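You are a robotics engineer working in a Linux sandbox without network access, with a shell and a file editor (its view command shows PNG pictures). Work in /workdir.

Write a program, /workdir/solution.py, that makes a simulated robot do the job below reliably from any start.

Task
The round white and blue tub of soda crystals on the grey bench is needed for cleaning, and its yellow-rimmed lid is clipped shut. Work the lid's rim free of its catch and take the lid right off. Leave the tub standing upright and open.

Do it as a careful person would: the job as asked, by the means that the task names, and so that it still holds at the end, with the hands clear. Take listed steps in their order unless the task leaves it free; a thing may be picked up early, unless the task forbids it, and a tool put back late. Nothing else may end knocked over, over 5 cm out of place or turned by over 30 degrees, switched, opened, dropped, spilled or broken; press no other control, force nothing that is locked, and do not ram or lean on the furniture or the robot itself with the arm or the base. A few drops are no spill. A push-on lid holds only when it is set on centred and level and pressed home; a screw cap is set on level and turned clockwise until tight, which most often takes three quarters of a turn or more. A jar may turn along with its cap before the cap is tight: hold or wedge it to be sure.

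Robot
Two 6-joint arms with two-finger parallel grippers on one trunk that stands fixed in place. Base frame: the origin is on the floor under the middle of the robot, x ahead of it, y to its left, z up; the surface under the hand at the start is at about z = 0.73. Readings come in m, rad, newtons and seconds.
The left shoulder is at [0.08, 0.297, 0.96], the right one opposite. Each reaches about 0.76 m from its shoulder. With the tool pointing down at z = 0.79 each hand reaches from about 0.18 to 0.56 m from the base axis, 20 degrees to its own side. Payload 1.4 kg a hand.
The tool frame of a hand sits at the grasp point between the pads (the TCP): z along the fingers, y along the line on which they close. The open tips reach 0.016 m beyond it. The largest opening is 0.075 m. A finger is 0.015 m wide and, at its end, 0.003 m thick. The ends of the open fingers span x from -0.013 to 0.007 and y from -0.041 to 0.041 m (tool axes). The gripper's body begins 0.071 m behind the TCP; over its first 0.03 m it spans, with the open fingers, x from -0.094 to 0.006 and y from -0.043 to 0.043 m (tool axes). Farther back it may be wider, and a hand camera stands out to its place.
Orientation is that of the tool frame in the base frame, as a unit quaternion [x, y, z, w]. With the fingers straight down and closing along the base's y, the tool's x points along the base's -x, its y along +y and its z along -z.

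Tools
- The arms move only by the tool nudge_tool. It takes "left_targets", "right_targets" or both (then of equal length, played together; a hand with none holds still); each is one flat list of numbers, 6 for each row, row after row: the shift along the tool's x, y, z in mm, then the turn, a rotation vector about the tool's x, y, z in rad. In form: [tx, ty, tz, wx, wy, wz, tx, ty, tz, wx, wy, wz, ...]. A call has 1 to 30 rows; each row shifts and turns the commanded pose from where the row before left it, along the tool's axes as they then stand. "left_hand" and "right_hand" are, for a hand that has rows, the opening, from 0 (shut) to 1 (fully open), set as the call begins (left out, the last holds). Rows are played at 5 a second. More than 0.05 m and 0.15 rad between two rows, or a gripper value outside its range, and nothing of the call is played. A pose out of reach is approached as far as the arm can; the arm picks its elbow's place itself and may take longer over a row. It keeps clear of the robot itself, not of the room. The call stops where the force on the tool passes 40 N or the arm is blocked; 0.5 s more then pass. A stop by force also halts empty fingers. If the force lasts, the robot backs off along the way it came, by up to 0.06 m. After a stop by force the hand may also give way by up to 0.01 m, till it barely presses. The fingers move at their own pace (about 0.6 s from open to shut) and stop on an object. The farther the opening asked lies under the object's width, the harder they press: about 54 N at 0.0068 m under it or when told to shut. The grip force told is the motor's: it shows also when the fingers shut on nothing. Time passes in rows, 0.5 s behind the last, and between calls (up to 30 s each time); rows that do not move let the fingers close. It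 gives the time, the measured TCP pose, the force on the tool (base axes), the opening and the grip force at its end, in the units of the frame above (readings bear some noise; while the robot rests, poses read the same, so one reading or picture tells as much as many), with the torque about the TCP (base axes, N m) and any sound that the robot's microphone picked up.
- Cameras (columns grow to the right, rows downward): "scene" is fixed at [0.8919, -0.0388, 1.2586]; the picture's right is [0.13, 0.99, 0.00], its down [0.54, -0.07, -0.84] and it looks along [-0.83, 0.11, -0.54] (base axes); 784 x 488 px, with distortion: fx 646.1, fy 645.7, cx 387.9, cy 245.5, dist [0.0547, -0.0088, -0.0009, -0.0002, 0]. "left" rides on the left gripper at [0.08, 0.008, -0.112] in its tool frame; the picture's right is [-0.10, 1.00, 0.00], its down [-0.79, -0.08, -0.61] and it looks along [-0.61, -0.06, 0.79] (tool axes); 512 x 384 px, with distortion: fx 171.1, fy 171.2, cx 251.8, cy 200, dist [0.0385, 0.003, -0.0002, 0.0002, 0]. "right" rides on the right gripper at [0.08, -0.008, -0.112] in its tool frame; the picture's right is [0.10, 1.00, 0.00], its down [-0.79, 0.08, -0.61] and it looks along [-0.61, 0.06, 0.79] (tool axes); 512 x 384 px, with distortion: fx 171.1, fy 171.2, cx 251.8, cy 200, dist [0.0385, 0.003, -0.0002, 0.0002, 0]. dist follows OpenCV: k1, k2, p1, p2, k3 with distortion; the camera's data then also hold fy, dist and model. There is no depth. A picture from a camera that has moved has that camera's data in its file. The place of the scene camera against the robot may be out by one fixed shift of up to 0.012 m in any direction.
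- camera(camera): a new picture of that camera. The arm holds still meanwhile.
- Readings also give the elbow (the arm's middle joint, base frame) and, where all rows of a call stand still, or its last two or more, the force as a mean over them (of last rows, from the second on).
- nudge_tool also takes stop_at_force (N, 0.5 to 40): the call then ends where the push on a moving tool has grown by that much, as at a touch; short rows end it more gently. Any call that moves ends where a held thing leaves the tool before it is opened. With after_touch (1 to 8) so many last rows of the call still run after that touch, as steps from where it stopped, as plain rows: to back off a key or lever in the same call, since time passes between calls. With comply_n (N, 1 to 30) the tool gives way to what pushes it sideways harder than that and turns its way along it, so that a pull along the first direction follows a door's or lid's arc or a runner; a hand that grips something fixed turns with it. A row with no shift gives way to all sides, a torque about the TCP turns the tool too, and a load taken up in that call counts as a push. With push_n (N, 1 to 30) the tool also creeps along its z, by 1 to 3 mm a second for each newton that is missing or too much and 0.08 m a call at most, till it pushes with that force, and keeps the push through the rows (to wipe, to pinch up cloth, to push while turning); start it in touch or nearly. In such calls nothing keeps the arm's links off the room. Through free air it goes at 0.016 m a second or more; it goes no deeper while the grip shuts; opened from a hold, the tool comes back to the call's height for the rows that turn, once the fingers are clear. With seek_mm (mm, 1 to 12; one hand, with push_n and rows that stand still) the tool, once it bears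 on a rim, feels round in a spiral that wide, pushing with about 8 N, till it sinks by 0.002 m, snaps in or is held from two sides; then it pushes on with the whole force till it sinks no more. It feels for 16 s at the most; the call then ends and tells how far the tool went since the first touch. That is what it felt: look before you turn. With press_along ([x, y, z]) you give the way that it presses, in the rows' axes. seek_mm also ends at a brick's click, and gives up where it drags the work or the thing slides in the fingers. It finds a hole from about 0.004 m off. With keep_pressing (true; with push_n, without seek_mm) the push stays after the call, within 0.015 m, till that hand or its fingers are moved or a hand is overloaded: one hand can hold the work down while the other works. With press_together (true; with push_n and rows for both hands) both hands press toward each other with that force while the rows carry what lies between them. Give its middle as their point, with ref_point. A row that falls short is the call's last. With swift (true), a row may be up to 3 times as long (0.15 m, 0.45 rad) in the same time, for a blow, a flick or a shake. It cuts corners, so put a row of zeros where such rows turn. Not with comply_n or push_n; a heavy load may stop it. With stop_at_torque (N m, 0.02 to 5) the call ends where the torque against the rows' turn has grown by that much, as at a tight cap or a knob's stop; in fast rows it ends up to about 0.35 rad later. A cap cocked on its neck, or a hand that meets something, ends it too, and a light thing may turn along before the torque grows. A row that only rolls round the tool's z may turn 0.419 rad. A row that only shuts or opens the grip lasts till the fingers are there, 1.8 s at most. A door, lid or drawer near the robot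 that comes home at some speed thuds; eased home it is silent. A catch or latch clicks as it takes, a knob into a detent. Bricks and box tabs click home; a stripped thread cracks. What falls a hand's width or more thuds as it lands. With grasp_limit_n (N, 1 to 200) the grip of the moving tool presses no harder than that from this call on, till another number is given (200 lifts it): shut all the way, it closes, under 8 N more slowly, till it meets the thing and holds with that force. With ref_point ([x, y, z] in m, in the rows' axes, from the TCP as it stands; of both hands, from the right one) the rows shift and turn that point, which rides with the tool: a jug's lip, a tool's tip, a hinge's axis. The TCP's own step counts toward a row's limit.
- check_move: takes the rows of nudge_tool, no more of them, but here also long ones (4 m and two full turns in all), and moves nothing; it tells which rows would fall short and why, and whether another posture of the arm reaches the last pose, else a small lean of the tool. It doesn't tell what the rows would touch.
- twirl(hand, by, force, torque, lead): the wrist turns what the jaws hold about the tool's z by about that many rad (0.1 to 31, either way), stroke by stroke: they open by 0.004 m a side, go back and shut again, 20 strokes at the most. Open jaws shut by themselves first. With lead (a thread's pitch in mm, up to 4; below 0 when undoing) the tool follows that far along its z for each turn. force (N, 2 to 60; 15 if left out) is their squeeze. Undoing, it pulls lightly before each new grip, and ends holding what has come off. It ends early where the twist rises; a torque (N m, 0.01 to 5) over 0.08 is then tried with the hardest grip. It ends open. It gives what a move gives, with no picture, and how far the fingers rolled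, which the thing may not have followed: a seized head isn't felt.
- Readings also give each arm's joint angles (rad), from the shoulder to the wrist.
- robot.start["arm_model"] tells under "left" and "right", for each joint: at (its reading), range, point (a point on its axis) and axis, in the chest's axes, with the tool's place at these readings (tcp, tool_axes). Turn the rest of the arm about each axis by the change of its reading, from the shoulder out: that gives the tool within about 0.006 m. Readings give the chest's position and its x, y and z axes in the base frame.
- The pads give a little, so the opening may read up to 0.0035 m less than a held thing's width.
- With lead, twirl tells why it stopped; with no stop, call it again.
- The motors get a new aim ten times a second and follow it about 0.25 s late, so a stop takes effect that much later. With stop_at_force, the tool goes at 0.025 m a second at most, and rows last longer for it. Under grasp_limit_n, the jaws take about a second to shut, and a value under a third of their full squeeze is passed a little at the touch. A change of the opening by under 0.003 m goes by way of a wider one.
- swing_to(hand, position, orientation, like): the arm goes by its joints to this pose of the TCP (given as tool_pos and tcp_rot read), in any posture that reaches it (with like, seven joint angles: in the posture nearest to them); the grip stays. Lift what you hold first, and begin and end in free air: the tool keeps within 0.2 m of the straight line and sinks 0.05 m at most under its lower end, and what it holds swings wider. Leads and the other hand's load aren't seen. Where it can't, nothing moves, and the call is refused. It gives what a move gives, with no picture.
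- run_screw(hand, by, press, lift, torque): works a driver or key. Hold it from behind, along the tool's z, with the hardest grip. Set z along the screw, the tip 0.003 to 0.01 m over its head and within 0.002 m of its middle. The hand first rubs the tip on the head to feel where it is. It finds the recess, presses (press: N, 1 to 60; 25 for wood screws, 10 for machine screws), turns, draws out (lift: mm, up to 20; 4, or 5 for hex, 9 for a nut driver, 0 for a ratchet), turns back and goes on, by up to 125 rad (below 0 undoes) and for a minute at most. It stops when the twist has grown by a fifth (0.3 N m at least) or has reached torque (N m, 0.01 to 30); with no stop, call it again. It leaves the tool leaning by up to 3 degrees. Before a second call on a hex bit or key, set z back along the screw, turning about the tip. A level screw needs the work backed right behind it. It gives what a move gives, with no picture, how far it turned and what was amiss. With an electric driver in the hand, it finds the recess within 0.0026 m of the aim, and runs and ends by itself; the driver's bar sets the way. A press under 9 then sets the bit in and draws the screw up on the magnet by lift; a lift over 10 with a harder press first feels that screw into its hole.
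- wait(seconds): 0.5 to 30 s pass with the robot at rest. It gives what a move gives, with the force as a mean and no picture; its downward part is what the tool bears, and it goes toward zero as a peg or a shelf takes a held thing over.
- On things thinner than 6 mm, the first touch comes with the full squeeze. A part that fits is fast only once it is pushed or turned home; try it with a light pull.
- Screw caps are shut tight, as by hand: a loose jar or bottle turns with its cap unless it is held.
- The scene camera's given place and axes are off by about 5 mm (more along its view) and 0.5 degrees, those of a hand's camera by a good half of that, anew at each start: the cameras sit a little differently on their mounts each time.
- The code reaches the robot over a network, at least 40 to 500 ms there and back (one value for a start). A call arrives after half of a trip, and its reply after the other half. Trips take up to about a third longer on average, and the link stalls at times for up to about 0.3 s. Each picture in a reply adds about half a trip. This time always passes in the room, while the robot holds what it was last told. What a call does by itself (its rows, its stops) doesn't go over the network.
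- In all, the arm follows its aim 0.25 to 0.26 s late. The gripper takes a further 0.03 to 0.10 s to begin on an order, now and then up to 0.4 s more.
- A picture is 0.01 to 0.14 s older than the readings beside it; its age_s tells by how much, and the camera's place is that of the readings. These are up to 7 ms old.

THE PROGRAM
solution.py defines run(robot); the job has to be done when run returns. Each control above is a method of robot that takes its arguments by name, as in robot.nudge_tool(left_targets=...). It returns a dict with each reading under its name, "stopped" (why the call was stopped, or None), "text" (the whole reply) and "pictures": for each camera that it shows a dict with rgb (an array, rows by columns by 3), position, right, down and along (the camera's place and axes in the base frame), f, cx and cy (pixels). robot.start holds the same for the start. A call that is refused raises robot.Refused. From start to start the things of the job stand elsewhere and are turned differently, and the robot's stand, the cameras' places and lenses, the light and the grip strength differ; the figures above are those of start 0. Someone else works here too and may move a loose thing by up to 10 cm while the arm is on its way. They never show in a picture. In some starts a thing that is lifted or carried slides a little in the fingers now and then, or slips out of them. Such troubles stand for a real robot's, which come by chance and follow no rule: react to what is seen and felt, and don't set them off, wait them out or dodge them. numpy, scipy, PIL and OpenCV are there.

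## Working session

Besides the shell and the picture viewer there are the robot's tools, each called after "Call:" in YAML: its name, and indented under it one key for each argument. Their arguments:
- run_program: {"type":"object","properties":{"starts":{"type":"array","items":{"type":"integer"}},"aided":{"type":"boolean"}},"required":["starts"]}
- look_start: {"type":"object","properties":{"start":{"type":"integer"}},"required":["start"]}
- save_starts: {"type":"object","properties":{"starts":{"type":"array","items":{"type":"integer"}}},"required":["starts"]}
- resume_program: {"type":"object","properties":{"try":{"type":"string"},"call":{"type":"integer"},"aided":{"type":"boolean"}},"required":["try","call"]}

Start 0 reads:
clock: 0.0
left_tool_pos: [0.3843, 0.2469, 0.9486]
left_tcp_rot: [0.0, 1.0, 0.003, 0.003]
left_force: [-0.4, 0.6, 0.4]
left_moment: [0.06, -0.01, 0.01]
left_grip_width: 0.075
left_grasp_force: 0.1
left_joint angles: [0.145, 0.384, 0.0, 1.489, 1.264, 1.578, 0.145]
left_elbow: [0.1782, 0.2831, 1.205]
right_tool_pos: [0.2665, -0.0629, 1.0006]
right_tcp_rot: [-0.002, 1.0, -0.003, 0.003]
right_force: [0.0, -0.7, -0.1]
right_moment: [0.01, 0.01, -0.01]
right_grip_width: 0.075
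right_grasp_force: 0.1
right_joint angles: [0.763, 0.284, 0.0, 1.415, 1.44, 1.58, 0.759]
right_elbow: [0.128, -0.2349, 1.213]
chest position: [-0.0, -0.0002, 0.9599]
chest axes: [[1.0, -0.0002, 0.0], [0.0002, 1.0, 0.0], [0.0, 0.0, 1.0]]
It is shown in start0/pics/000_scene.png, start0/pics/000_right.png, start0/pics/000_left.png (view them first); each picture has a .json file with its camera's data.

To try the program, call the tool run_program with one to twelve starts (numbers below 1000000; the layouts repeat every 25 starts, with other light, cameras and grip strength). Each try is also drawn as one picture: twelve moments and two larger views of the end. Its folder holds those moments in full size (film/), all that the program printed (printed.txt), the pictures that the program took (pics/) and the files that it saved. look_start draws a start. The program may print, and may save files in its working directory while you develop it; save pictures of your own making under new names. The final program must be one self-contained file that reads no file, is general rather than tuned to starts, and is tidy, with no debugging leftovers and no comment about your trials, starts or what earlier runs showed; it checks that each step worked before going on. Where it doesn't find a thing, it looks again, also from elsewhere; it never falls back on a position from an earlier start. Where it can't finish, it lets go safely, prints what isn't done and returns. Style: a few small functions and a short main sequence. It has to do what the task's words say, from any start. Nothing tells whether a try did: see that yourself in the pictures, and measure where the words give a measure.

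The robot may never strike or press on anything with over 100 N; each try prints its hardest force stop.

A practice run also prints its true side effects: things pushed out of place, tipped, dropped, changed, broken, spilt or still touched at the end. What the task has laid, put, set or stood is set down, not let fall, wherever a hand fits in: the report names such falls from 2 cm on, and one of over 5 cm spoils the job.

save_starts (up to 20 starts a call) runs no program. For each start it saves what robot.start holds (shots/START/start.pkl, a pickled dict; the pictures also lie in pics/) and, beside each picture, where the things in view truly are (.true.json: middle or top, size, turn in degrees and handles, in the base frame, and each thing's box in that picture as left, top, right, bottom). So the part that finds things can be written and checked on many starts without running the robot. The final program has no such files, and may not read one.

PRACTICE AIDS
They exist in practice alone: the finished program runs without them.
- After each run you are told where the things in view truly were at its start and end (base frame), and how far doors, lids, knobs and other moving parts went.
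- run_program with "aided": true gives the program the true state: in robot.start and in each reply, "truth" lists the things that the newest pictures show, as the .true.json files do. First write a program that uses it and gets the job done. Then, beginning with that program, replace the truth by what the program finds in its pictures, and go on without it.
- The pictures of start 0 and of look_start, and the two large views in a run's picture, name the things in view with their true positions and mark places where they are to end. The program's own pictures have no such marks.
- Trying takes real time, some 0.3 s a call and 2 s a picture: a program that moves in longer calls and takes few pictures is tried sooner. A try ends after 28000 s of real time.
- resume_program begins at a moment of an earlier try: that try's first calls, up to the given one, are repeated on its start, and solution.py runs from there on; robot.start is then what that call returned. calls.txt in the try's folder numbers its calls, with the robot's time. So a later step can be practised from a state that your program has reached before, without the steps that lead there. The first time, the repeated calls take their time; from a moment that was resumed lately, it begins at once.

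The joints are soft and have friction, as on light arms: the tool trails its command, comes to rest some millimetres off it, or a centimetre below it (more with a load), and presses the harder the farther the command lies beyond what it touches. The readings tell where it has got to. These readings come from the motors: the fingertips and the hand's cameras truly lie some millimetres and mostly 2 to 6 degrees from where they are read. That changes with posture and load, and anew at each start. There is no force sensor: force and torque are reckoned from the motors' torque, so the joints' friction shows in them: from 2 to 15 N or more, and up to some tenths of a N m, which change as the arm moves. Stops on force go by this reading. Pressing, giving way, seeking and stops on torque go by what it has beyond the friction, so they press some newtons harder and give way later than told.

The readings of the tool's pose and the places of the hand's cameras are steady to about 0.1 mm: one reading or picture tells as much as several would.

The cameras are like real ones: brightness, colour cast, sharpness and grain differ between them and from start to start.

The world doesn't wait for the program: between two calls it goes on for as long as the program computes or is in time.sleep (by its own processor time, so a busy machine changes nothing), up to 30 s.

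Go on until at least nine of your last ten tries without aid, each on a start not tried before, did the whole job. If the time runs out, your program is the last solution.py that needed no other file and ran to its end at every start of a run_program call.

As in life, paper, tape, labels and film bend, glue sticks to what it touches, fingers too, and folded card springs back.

```bash
cd /workdir; ls -laR . | head -50; cat start0/pics/*.json; nproc; free -g
```

```text
.:
total 16
drwxr-xr-x  4 agent agent 4096 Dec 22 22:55 .
drwxr-xr-x 22 root  root  4096 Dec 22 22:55 ..
drwxr-xr-x  2 agent agent 4096 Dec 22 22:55 pics
drwxr-xr-x  3 agent agent 4096 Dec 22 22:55 start0

./pics:
total 8
drwxr-xr-x 2 agent agent 4096 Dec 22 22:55 .
drwxr-xr-x 4 agent agent 4096 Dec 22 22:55 ..

./start0:
total 12
drwxr-xr-x 3 agent agent 4096 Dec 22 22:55 .
drwxr-xr-x 4 agent agent 4096 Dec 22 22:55 ..
drwxr-xr-x 2 agent agent 4096 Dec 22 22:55 pics

./start0/pics:
total 980
drwxr-xr-x 2 agent agent   4096 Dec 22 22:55 .
drwxr-xr-x 3 agent agent   4096 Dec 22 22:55 ..
-rw-r--r-- 1 agent agent    275 Jan  1  1970 000_left.json
-rw-r--r-- 1 agent agent 225327 Jan  1  1970 000_left.png
-rw-r--r-- 1 agent agent    276 Jan  1  1970 000_right.json
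-rw-r--r-- 1 agent agent 249624 Jan  1  1970 000_right.png
-rw-r--r-- 1 agent agent    277 Jan  1  1970 000_scene.json
-rw-r--r-- 1 agent agent 499806 Jan  1  1970 000_scene.png
{"position": [0.3038, 0.2543, 1.0597], "right": [0.098, 0.9951, 0.0073], "down": [0.7822, -0.0815, 0.6177], "along": [0.6153, -0.0548, -0.7864], "f": 171.1, "cx": 251.8, "cy": 200.0, "fy": 171.2, "dist": [0.0385, 0.003, -0.0002, 0.0002, 0], "model": "radial", "age_s": 0.045}{"position": [0.1854, -0.0696, 1.1122], "right": [-0.0997, 0.995, -0.0051], "down": [0.7821, 0.0815, 0.6179], "along": [0.6152, 0.0577, -0.7863], "f": 171.1, "cx": 251.8, "cy": 200.0, "fy": 171.2, "dist": [0.0385, 0.003, -0.0002, 0.0002, 0], "model": "radial", "age_s": 0.034}{"position": [0.8919, -0.0388, 1.2586], "right": [0.1302, 0.9915, 0.0], "down": [0.536, -0.0704, -0.8413], "along": [-0.8341, 0.1095, -0.5406], "f": 646.1, "cx": 387.9, "cy": 245.5, "fy": 645.7, "dist": [0.0547, -0.0088, -0.0009, -0.0002, 0], "model": "radial", "age_s": 0.098}2
               total        used        free      shared  buff/cache   available
Mem:               3           0           3           0           0           3
Swap:              0           0           0
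```

View /workdir/start0/pics/000_scene.png

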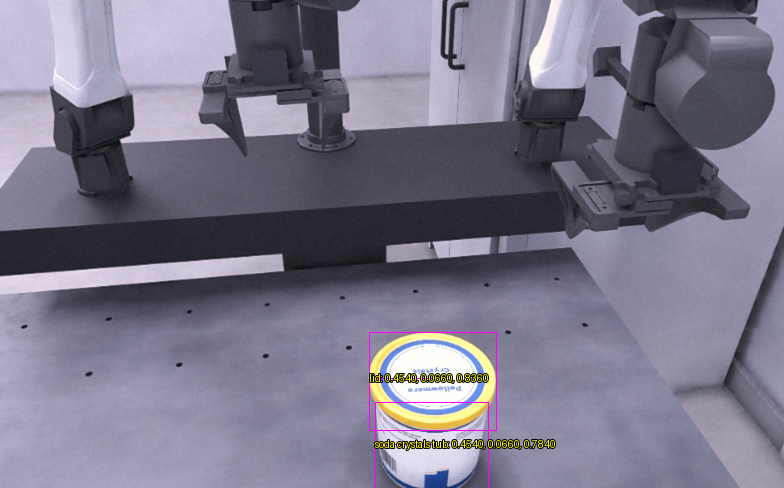

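View /workdir/start0/pics/000_right.png

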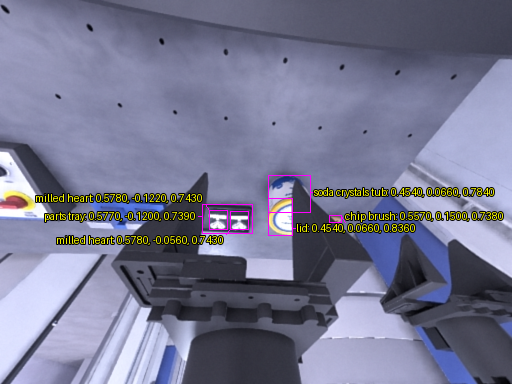

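View /workdir/start0/pics/000_left.png

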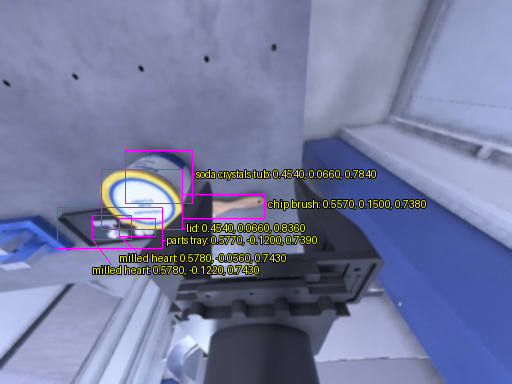

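Call:
save_starts:
  starts: [0,1,2,3,4,5,6,7,8,9,10,11,12,13,14,15,16,17,18,19]

```text
shots/0: start.pkl, pics/000_scene.true.json, pics/000_right.true.json, pics/000_left.true.json
shots/1: start.pkl, pics/000_scene.true.json, pics/000_right.true.json, pics/000_left.true.json
shots/2: start.pkl, pics/000_scene.true.json, pics/000_right.true.json, pics/000_left.true.json
shots/3: start.pkl, pics/000_scene.true.json, pics/000_right.true.json, pics/000_left.true.json
shots/4: start.pkl, pics/000_scene.true.json, pics/000_right.true.json, pics/000_left.true.json
shots/5: start.pkl, pics/000_scene.true.json, pics/000_right.true.json, pics/000_left.true.json
shots/6: start.pkl, pics/000_scene.true.json, pics/000_right.true.json, pics/000_left.true.json
shots/7: start.pkl, pics/000_scene.true.json, pics/000_right.true.json, pics/000_left.true.json
shots/8: start.pkl, pics/000_scene.true.json, pics/000_right.true.json, pics/000_left.true.json
shots/9: start.pkl, pics/000_scene.true.json, pics/000_right.true.json, pics/000_left.true.json
shots/10: start.pkl, pics/000_scene.true.json, pics/000_right.true.json, pics/000_left.true.json
shots/11: start.pkl, pics/000_scene.true.json, pics/000_right.true.json, pics/000_left.true.json
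shots/12: start.pkl, pics/000_scene.true.json, pics/000_right.true.json, pics/000_left.true.json
shots/13: start.pkl, pics/000_scene.true.json, pics/000_right.true.json, pics/000_left.true.json
shots/14: start.pkl, pics/000_scene.true.json, pics/000_right.true.json, pics/000_left.true.json
shots/15: start.pkl, pics/000_scene.true.json, pics/000_right.true.json, pics/000_left.true.json
shots/16: start.pkl, pics/000_scene.true.json, pics/000_right.true.json, pics/000_left.true.json
shots/17: start.pkl, pics/000_scene.true.json, pics/000_right.true.json, pics/000_left.true.json
shots/18: start.pkl, pics/000_scene.true.json, pics/000_right.true.json, pics/000_left.true.json
shots/19: start.pkl, pics/000_scene.true.json, pics/000_right.true.json, pics/000_left.true.json
```

Call:
look_start:
  start: 1

```text
clock: 0.0
left_tool_pos: [0.3567, 0.1687, 0.9492]
left_tcp_rot: [0.001, 1.0, -0.006, 0.002]
left_force: [-0.6, -0.5, -0.5]
left_moment: [-0.01, -0.01, -0.01]
left_grip_width: 0.075
left_grasp_force: 0.0
left_joint angles: [0.363, 0.356, 0.0, 1.527, 1.253, 1.56, 0.361]
left_elbow: [0.1649, 0.26, 1.208]
right_tool_pos: [0.3108, -0.1191, 0.949]
right_tcp_rot: [-0.001, 1.0, 0.005, 0.0]
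right_force: [-0.6, 0.0, 0.9]
right_moment: [0.02, 0.02, -0.02]
right_grip_width: 0.075
right_grasp_force: 0.1
right_joint angles: [0.546, 0.283, 0.0, 1.625, 1.229, 1.562, 0.545]
right_elbow: [0.1403, -0.2509, 1.2139]
chest position: [-0.0, -0.0001, 0.9602]
chest axes: [[1.0, 0.0, 0.0], [0.0, 1.0, 0.0], [0.0, 0.0, 1.0]]
pictures: runs/002_start1/pics/000_scene.png, runs/002_start1/pics/000_right.png, runs/002_start1/pics/000_left.png
```

Call:
save_starts:
  starts: [20,21,22,23,24,25,26,27,28,29,30,31,32,33,34,35,36,37,38,39]

```text
shots/20: start.pkl, pics/000_scene.true.json, pics/000_right.true.json, pics/000_left.true.json
shots/21: start.pkl, pics/000_scene.true.json, pics/000_right.true.json, pics/000_left.true.json
shots/22: start.pkl, pics/000_scene.true.json, pics/000_right.true.json, pics/000_left.true.json
shots/23: start.pkl, pics/000_scene.true.json, pics/000_right.true.json, pics/000_left.true.json
shots/24: start.pkl, pics/000_scene.true.json, pics/000_right.true.json, pics/000_left.true.json
shots/25: start.pkl, pics/000_scene.true.json, pics/000_right.true.json, pics/000_left.true.json
shots/26: start.pkl, pics/000_scene.true.json, pics/000_right.true.json, pics/000_left.true.json
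shots/27: start.pkl, pics/000_scene.true.json, pics/000_right.true.json, pics/000_left.true.json
shots/28: start.pkl, pics/000_scene.true.json, pics/000_right.true.json, pics/000_left.true.json
shots/29: start.pkl, pics/000_scene.true.json, pics/000_right.true.json, pics/000_left.true.json
shots/30: start.pkl, pics/000_scene.true.json, pics/000_right.true.json, pics/000_left.true.json
shots/31: start.pkl, pics/000_scene.true.json, pics/000_right.true.json, pics/000_left.true.json
shots/32: start.pkl, pics/000_scene.true.json, pics/000_right.true.json, pics/000_left.true.json
shots/33: start.pkl, pics/000_scene.true.json, pics/000_right.true.json, pics/000_left.true.json
shots/34: start.pkl, pics/000_scene.true.json, pics/000_right.true.json, pics/000_left.true.json
shots/35: start.pkl, pics/000_scene.true.json, pics/000_right.true.json, pics/000_left.true.json
shots/36: start.pkl, pics/000_scene.true.json, pics/000_right.true.json, pics/000_left.true.json
shots/37: start.pkl, pics/000_scene.true.json, pics/000_right.true.json, pics/000_left.true.json
shots/38: start.pkl, pics/000_scene.true.json, pics/000_right.true.json, pics/000_left.true.json
shots/39: start.pkl, pics/000_scene.true.json, pics/000_right.true.json, pics/000_left.true.json
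```

```bash
cd /workdir; ls shots/0 shots/0/pics; for f in shots/0/pics/*.true.json; do echo $f; cat $f; echo; done; python3 -c "
import pickle
d=pickle.load(open('shots/0/start.pkl','rb'))
for k,v in d.items():
    if k=='pictures':
        for c,p in v.items(): print(c,{a:(b if a!='rgb' else b.shape) for a,b in p.items()})
    else: print(k,repr(v))
"; python3 -c "import cv2,numpy,scipy,sys;print(cv2.__version__,numpy.__version__,scipy.__version__,sys.version)"; pip list 2>/dev/null
```

```text
shots/0:
pics
start.pkl

shots/0/pics:
000_left.json
000_left.png
000_left.true.json
000_right.json
000_right.png
000_right.true.json
000_scene.json
000_scene.png
000_scene.true.json
shots/0/pics/000_left.true.json
{"time_s": 0.0, "things": [{"name": "soda crystals tub", "centre": [0.454, 0.066, 0.784], "size": [0.11, 0.11, 0.107], "yaw": -94.0, "tilt": 0, "foot_top_z": [0.73, 0.837], "box": [125, 150, 192, 203]}, {"name": "lid", "centre": [0.454, 0.066, 0.836], "size": [0.118, 0.118, 0.01], "yaw": -94.0, "tilt": 0, "foot_top_z": [0.831, 0.841], "box": [101, 169, 182, 229]}, {"name": "chip brush", "centre": [0.557, 0.15, 0.738], "size": [0.22, 0.051, 0.017], "yaw": -86.0, "tilt": 0, "foot_top_z": [0.73, 0.747], "handles": [[0.553, 0.214, 0.738]], "box": [182, 194, 264, 218]}, {"name": "milled heart", "centre": [0.578, -0.056, 0.743], "size": [0.052, 0.02, 0.068], "yaw": -86.0, "tilt": 92, "foot_top_z": [0.732, 0.755], "box": [119, 218, 155, 236]}, {"name": "milled heart", "centre": [0.578, -0.122, 0.743], "size": [0.052, 0.02, 0.068], "yaw": -93.0, "tilt": 92, "foot_top_z": [0.732, 0.755], "box": [92, 215, 131, 239]}, {"name": "parts tray", "centre": [0.577, -0.12, 0.739], "size": [0.2, 0.11, 0.018], "yaw": -89.0, "tilt": 0, "foot_top_z": [0.73, 0.748], "box": [57, 207, 162, 248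]}]}
shots/0/pics/000_right.true.json
{"time_s": 0.0, "things": [{"name": "soda crystals tub", "centre": [0.454, 0.066, 0.784], "size": [0.11, 0.11, 0.107], "yaw": -94.0, "tilt": 0, "foot_top_z": [0.73, 0.837], "box": [268, 175, 310, 212]}, {"name": "lid", "centre": [0.454, 0.066, 0.836], "size": [0.118, 0.118, 0.01], "yaw": -94.0, "tilt": 0, "foot_top_z": [0.831, 0.841], "box": [268, 198, 292, 235]}, {"name": "chip brush", "centre": [0.557, 0.15, 0.738], "size": [0.22, 0.051, 0.017], "yaw": -86.0, "tilt": 0, "foot_top_z": [0.73, 0.747], "handles": [[0.553, 0.214, 0.738]], "box": [329, 215, 341, 222]}, {"name": "milled heart", "centre": [0.578, -0.056, 0.743], "size": [0.052, 0.02, 0.068], "yaw": -86.0, "tilt": 92, "foot_top_z": [0.732, 0.755], "box": [230, 211, 248, 229]}, {"name": "milled heart", "centre": [0.578, -0.122, 0.743], "size": [0.052, 0.02, 0.068], "yaw": -93.0, "tilt": 92, "foot_top_z": [0.732, 0.755], "box": [209, 210, 227, 229]}, {"name": "parts tray", "centre": [0.577, -0.12, 0.739], "size": [0.2, 0.11, 0.018], "yaw": -89.0, "tilt": 0, "foot_top_z": [0.73, 0.748], "box": [202, 204, 252, 233]}]}
shots/0/pics/000_scene.true.json
{"time_s": 0.0, "things": [{"name": "soda crystals tub", "centre": [0.454, 0.066, 0.784], "size": [0.11, 0.11, 0.107], "yaw": -94.0, "tilt": 0, "foot_top_z": [0.73, 0.837], "box": [375, 402, 488, 492]}, {"name": "lid", "centre": [0.454, 0.066, 0.836], "size": [0.118, 0.118, 0.01], "yaw": -94.0, "tilt": 0, "foot_top_z": [0.831, 0.841], "box": [369, 332, 496, 430]}, {"name": "chip brush", "centre": [0.557, 0.15, 0.738], "size": [0.22, 0.051, 0.017], "yaw": -86.0, "tilt": 0, "foot_top_z": [0.73, 0.747], "handles": [[0.553, 0.214, 0.738]]}, {"name": "milled heart", "centre": [0.578, -0.056, 0.743], "size": [0.052, 0.02, 0.068], "yaw":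 -86.0, "tilt": 92, "foot_top_z": [0.732, 0.755]}, {"name": "milled heart", "centre": [0.578, -0.122, 0.743], "size": [0.052, 0.02, 0.068], "yaw": -93.0, "tilt": 92, "foot_top_z": [0.732, 0.755]}, {"name": "parts tray", "centre": [0.577, -0.12, 0.739], "size": [0.2, 0.11, 0.018], "yaw": -89.0, "tilt": 0, "foot_top_z": [0.73, 0.748]}]}
stopped None
text 'clock: 0.0\nleft_tool_pos: [0.3843, 0.2469, 0.9486]\nleft_tcp_rot: [0.0, 1.0, 0.003, 0.003]\nleft_force: [-0.4, 0.6, 0.4]\nleft_moment: [0.06, -0.01, 0.01]\nleft_grip_width: 0.075\nleft_grasp_force: 0.1\nleft_joint angles: [0.145, 0.384, 0.0, 1.489, 1.264, 1.578, 0.145]\nleft_elbow: [0.1782, 0.2831, 1.205]\nright_tool_pos: [0.2665, -0.0629, 1.0006]\nright_tcp_rot: [-0.002, 1.0, -0.003, 0.003]\nright_force: [0.0, -0.7, -0.1]\nright_moment: [0.01, 0.01, -0.01]\nright_grip_width: 0.075\nright_grasp_force: 0.1\nright_joint angles: [0.763, 0.284, 0.0, 1.415, 1.44, 1.58, 0.759]\nright_elbow: [0.128, -0.2349, 1.213]\nchest position: [-0.0, -0.0002, 0.9599]\nchest axes: [[1.0, -0.0002, 0.0], [0.0002, 1.0, 0.0], [0.0, 0.0, 1.0]]'
clock 0.0
left_tool_pos [0.3843, 0.2469, 0.9486]
left_tcp_rot [0.0, 1.0, 0.003, 0.003]
left_force [-0.4, 0.6, 0.4]
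left_moment [0.06, -0.01, 0.01]
left_grip_width 0.075
left_grasp_force 0.1
left_joint angles [0.145, 0.384, 0.0, 1.489, 1.264, 1.578, 0.145]
left_elbow [0.1782, 0.2831, 1.205]
right_tool_pos [0.2665, -0.0629, 1.0006]
right_tcp_rot [-0.002, 1.0, -0.003, 0.003]
right_force [0.0, -0.7, -0.1]
right_moment [0.01, 0.01, -0.01]
right_grip_width 0.075
right_grasp_force 0.1
right_joint angles [0.763, 0.284, 0.0, 1.415, 1.44, 1.58, 0.759]
right_elbow [0.128, -0.2349, 1.213]
chest position [-0.0, -0.0002, 0.9599]
chest axes [[1.0, -0.0002, 0.0], [0.0002, 1.0, 0.0], [0.0, 0.0, 1.0]]
scene {'position': array([ 0.8919, -0.0388,  1.2586]), 'right': array([0.1302, 0.9915, 0.    ]), 'down': array([ 0.536 , -0.0704, -0.8413]), 'along': array([-0.8341,  0.1095, -0.5406]), 'f': 646.1, 'cx': 387.9, 'cy': 245.5, 'fy': 645.7, 'dist': array([ 0.0547, -0.0088, -0.0009, -0.0002,  0.    ]), 'model': 'radial', 'age_s': 0.098, 'rgb': (488, 784, 3)}
right {'position': array([ 0.1854, -0.0696,  1.1122]), 'right': array([-0.0997,  0.995 , -0.0051]), 'down': array([0.7821, 0.0815, 0.6179]), 'along': array([ 0.6152,  0.0577, -0.7863]), 'f': 171.1, 'cx': 251.8, 'cy': 200.0, 'fy': 171.2, 'dist': array([ 0.0385,  0.003 , -0.0002,  0.0002,  0.    ]), 'model': 'radial', 'age_s': 0.034, 'rgb': (384, 512, 3)}
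left {'position': array([0.3038, 0.2543, 1.0597]), 'right': array([0.098 , 0.9951, 0.0073]), 'down': array([ 0.7822, -0.0815,  0.6177]), 'along': array([ 0.6153, -0.0548, -0.7864]), 'f': 171.1, 'cx': 251.8, 'cy': 200.0, 'fy': 171.2, 'dist': array([ 0.0385,  0.003 , -0.0002,  0.0002,  0.    ]), 'model': 'radial', 'age_s': 0.045, 'rgb': (384, 512, 3)}
arm_model {'left': {'at': [0.14539, 0.38397, 0.0, 1.48877, 1.26309, 1.5776, 0.14573], 'range': [[-2.58309, 3.01942], [-1.53589, 2.05949], [0.0, 0.0], [0.03491, 3.05433], [-1.53589, 1.53589], [0.03491, 3.10669], [-2.05949, 2.05949]], 'point': [[0.06, 0.3, -0.0409], [0.0798, 0.2971, 0.0], [0.0798, 0.2971, 0.0], [0.1776, 0.2828, 0.2448], [0.4267, 0.2463, 0.2292], [0.4663, 0.2405, 0.1554], [0.4274, 0.2465, 0.1199]], 'axis': [[0.0, 0.0, -1.0], [0.1448, 0.9895, 0.0], [0.0, 0.0, 0.0], [0.1448, 0.9895, 0.0], [0.1448, 0.9895, 0.0], [0.9894, -0.1448, 0.0057], [-0.0067, -0.0059, 1.0]], 'slides': [False, False, False, False, False, False, False], 'tcp': [0.3843, 0.2472, -0.0114], 'tool_axes': [[-1.0, -0.0004, -0.0067], [-0.0004, 1.0, 0.0059], [0.0067, 0.0059, -1.0]]}, 'right': {'at': [0.76253, 0.28466, 0.0, 1.41599, 1.4399, 1.57865, 0.75939], 'range': [[-2.58309, 3.01942], [-1.53589, 2.05949], [0.0, 0.0], [0.03491, 3.05433], [-1.53589, 1.53589], [0.03491, 3.10669], [-2.05949, 2.05949]], 'point': [[0.06, -0.3, -0.0409], [0.0744, -0.2862, 0.0], [0.0744, -0.2862, 0.0], [0.128, -0.235, 0.2534], [0.3093, -0.0618, 0.2812], [0.338, -0.0344, 0.2072], [0.3096, -0.0619, 0.1719]], 'axis': [[0.0, 0.0, 1.0], [-0.6908, 0.7231, 0.0], [0.0, 0.0, 0.0], [-0.6908, 0.7231, 0.0], [-0.6908, 0.7231, 0.0], [-0.7231, -0.6908, -0.0011], [0.0062, -0.005, -1.0]], 'slides': [False, False, False, False, False, False, False], 'tcp': [0.2664, -0.0627, 0.0406], 'tool_axes':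 [[-1.0, -0.0032, -0.0062], [-0.0032, 1.0, -0.005], [0.0062, -0.005, -1.0]]}}
4.12.0 2.3.5 1.16.1 3.13.15 (main, Aug  5 2026, 12:25:43) [GCC 15.3.0]
```

```bash
cd /workdir; cat > summ.py <<'E'
import json,pickle,numpy as np,cv2
ims=[]
for s in range(40):
    t=json.load(open(f'shots/{s}/pics/000_scene.true.json'))
    d=pickle.load(open(f'shots/{s}/start.pkl','rb'))
    print(s,'L',d['left_tool_pos'],'R',d['right_tool_pos'],'chest',d['chest position'],'cam',d['pictures']['scene']['position'], d['pictures']['scene']['rgb'].shape,d['pictures']['left']['rgb'].shape, d['pictures']['left']['f'])
    for th in t['things']:
        print('     ',th['name'],th['centre'],th['size'],th['yaw'],th['foot_top_z'])
    ims.append(cv2.resize(d['pictures']['scene']['rgb'][:,:,::-1],(392,244),interpolation=cv2.INTER_AREA))
    cv2.putText(ims[-1],str(s),(5,25),0,0.8,(0,0,255),2)
cv2.imwrite('m0.png',np.vstack([np.hstack(ims[i*4:i*4+4]) for i in range(5)]))
cv2.imwrite('m1.png',np.vstack([np.hstack(ims[20+i*4:20+i*4+4]) for i in range(5)]))
E
python3 summ.py | head -190
```

```text
0 L [0.3843, 0.2469, 0.9486] R [0.2665, -0.0629, 1.0006] chest [-0.0, -0.0002, 0.9599] cam [ 0.8919 -0.0388  1.2586] (488, 784, 3) (384, 512, 3) 171.1
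      soda crystals tub [0.454, 0.066, 0.784] [0.11, 0.11, 0.107] -94.0 [0.73, 0.837]
      lid [0.454, 0.066, 0.836] [0.118, 0.118, 0.01] -94.0 [0.831, 0.841]
      chip brush [0.557, 0.15, 0.738] [0.22, 0.051, 0.017] -86.0 [0.73, 0.747]
      milled heart [0.578, -0.056, 0.743] [0.052, 0.02, 0.068] -86.0 [0.732, 0.755]
      milled heart [0.578, -0.122, 0.743] [0.052, 0.02, 0.068] -93.0 [0.732, 0.755]
      parts tray [0.577, -0.12, 0.739] [0.2, 0.11, 0.018] -89.0 [0.73, 0.748]
1 L [0.3567, 0.1687, 0.9492] R [0.3108, -0.1191, 0.949] chest [-0.0, -0.0001, 0.9602] cam [ 0.1939 -0.4476  1.3407] (488, 784, 3) (384, 512, 3) 171.1
      soda crystals tub [0.615, 0.047, 0.784] [0.11, 0.11, 0.107] -45.0 [0.73, 0.837]
      lid [0.615, 0.047, 0.836] [0.118, 0.118, 0.01] -45.0 [0.831, 0.841]Traceback (most recent call last):
  File "/workdir/summ.py", line 8, in <module>
    print('     ',th['name'],th['centre'],th['size'],th['yaw'],th['foot_top_z'])
                                          ~~^^^^^^^^
KeyError: 'size'
```

View /workdir/m0.png

```text
The path /workdir/m0.png does not exist. Please provide a valid path.
```

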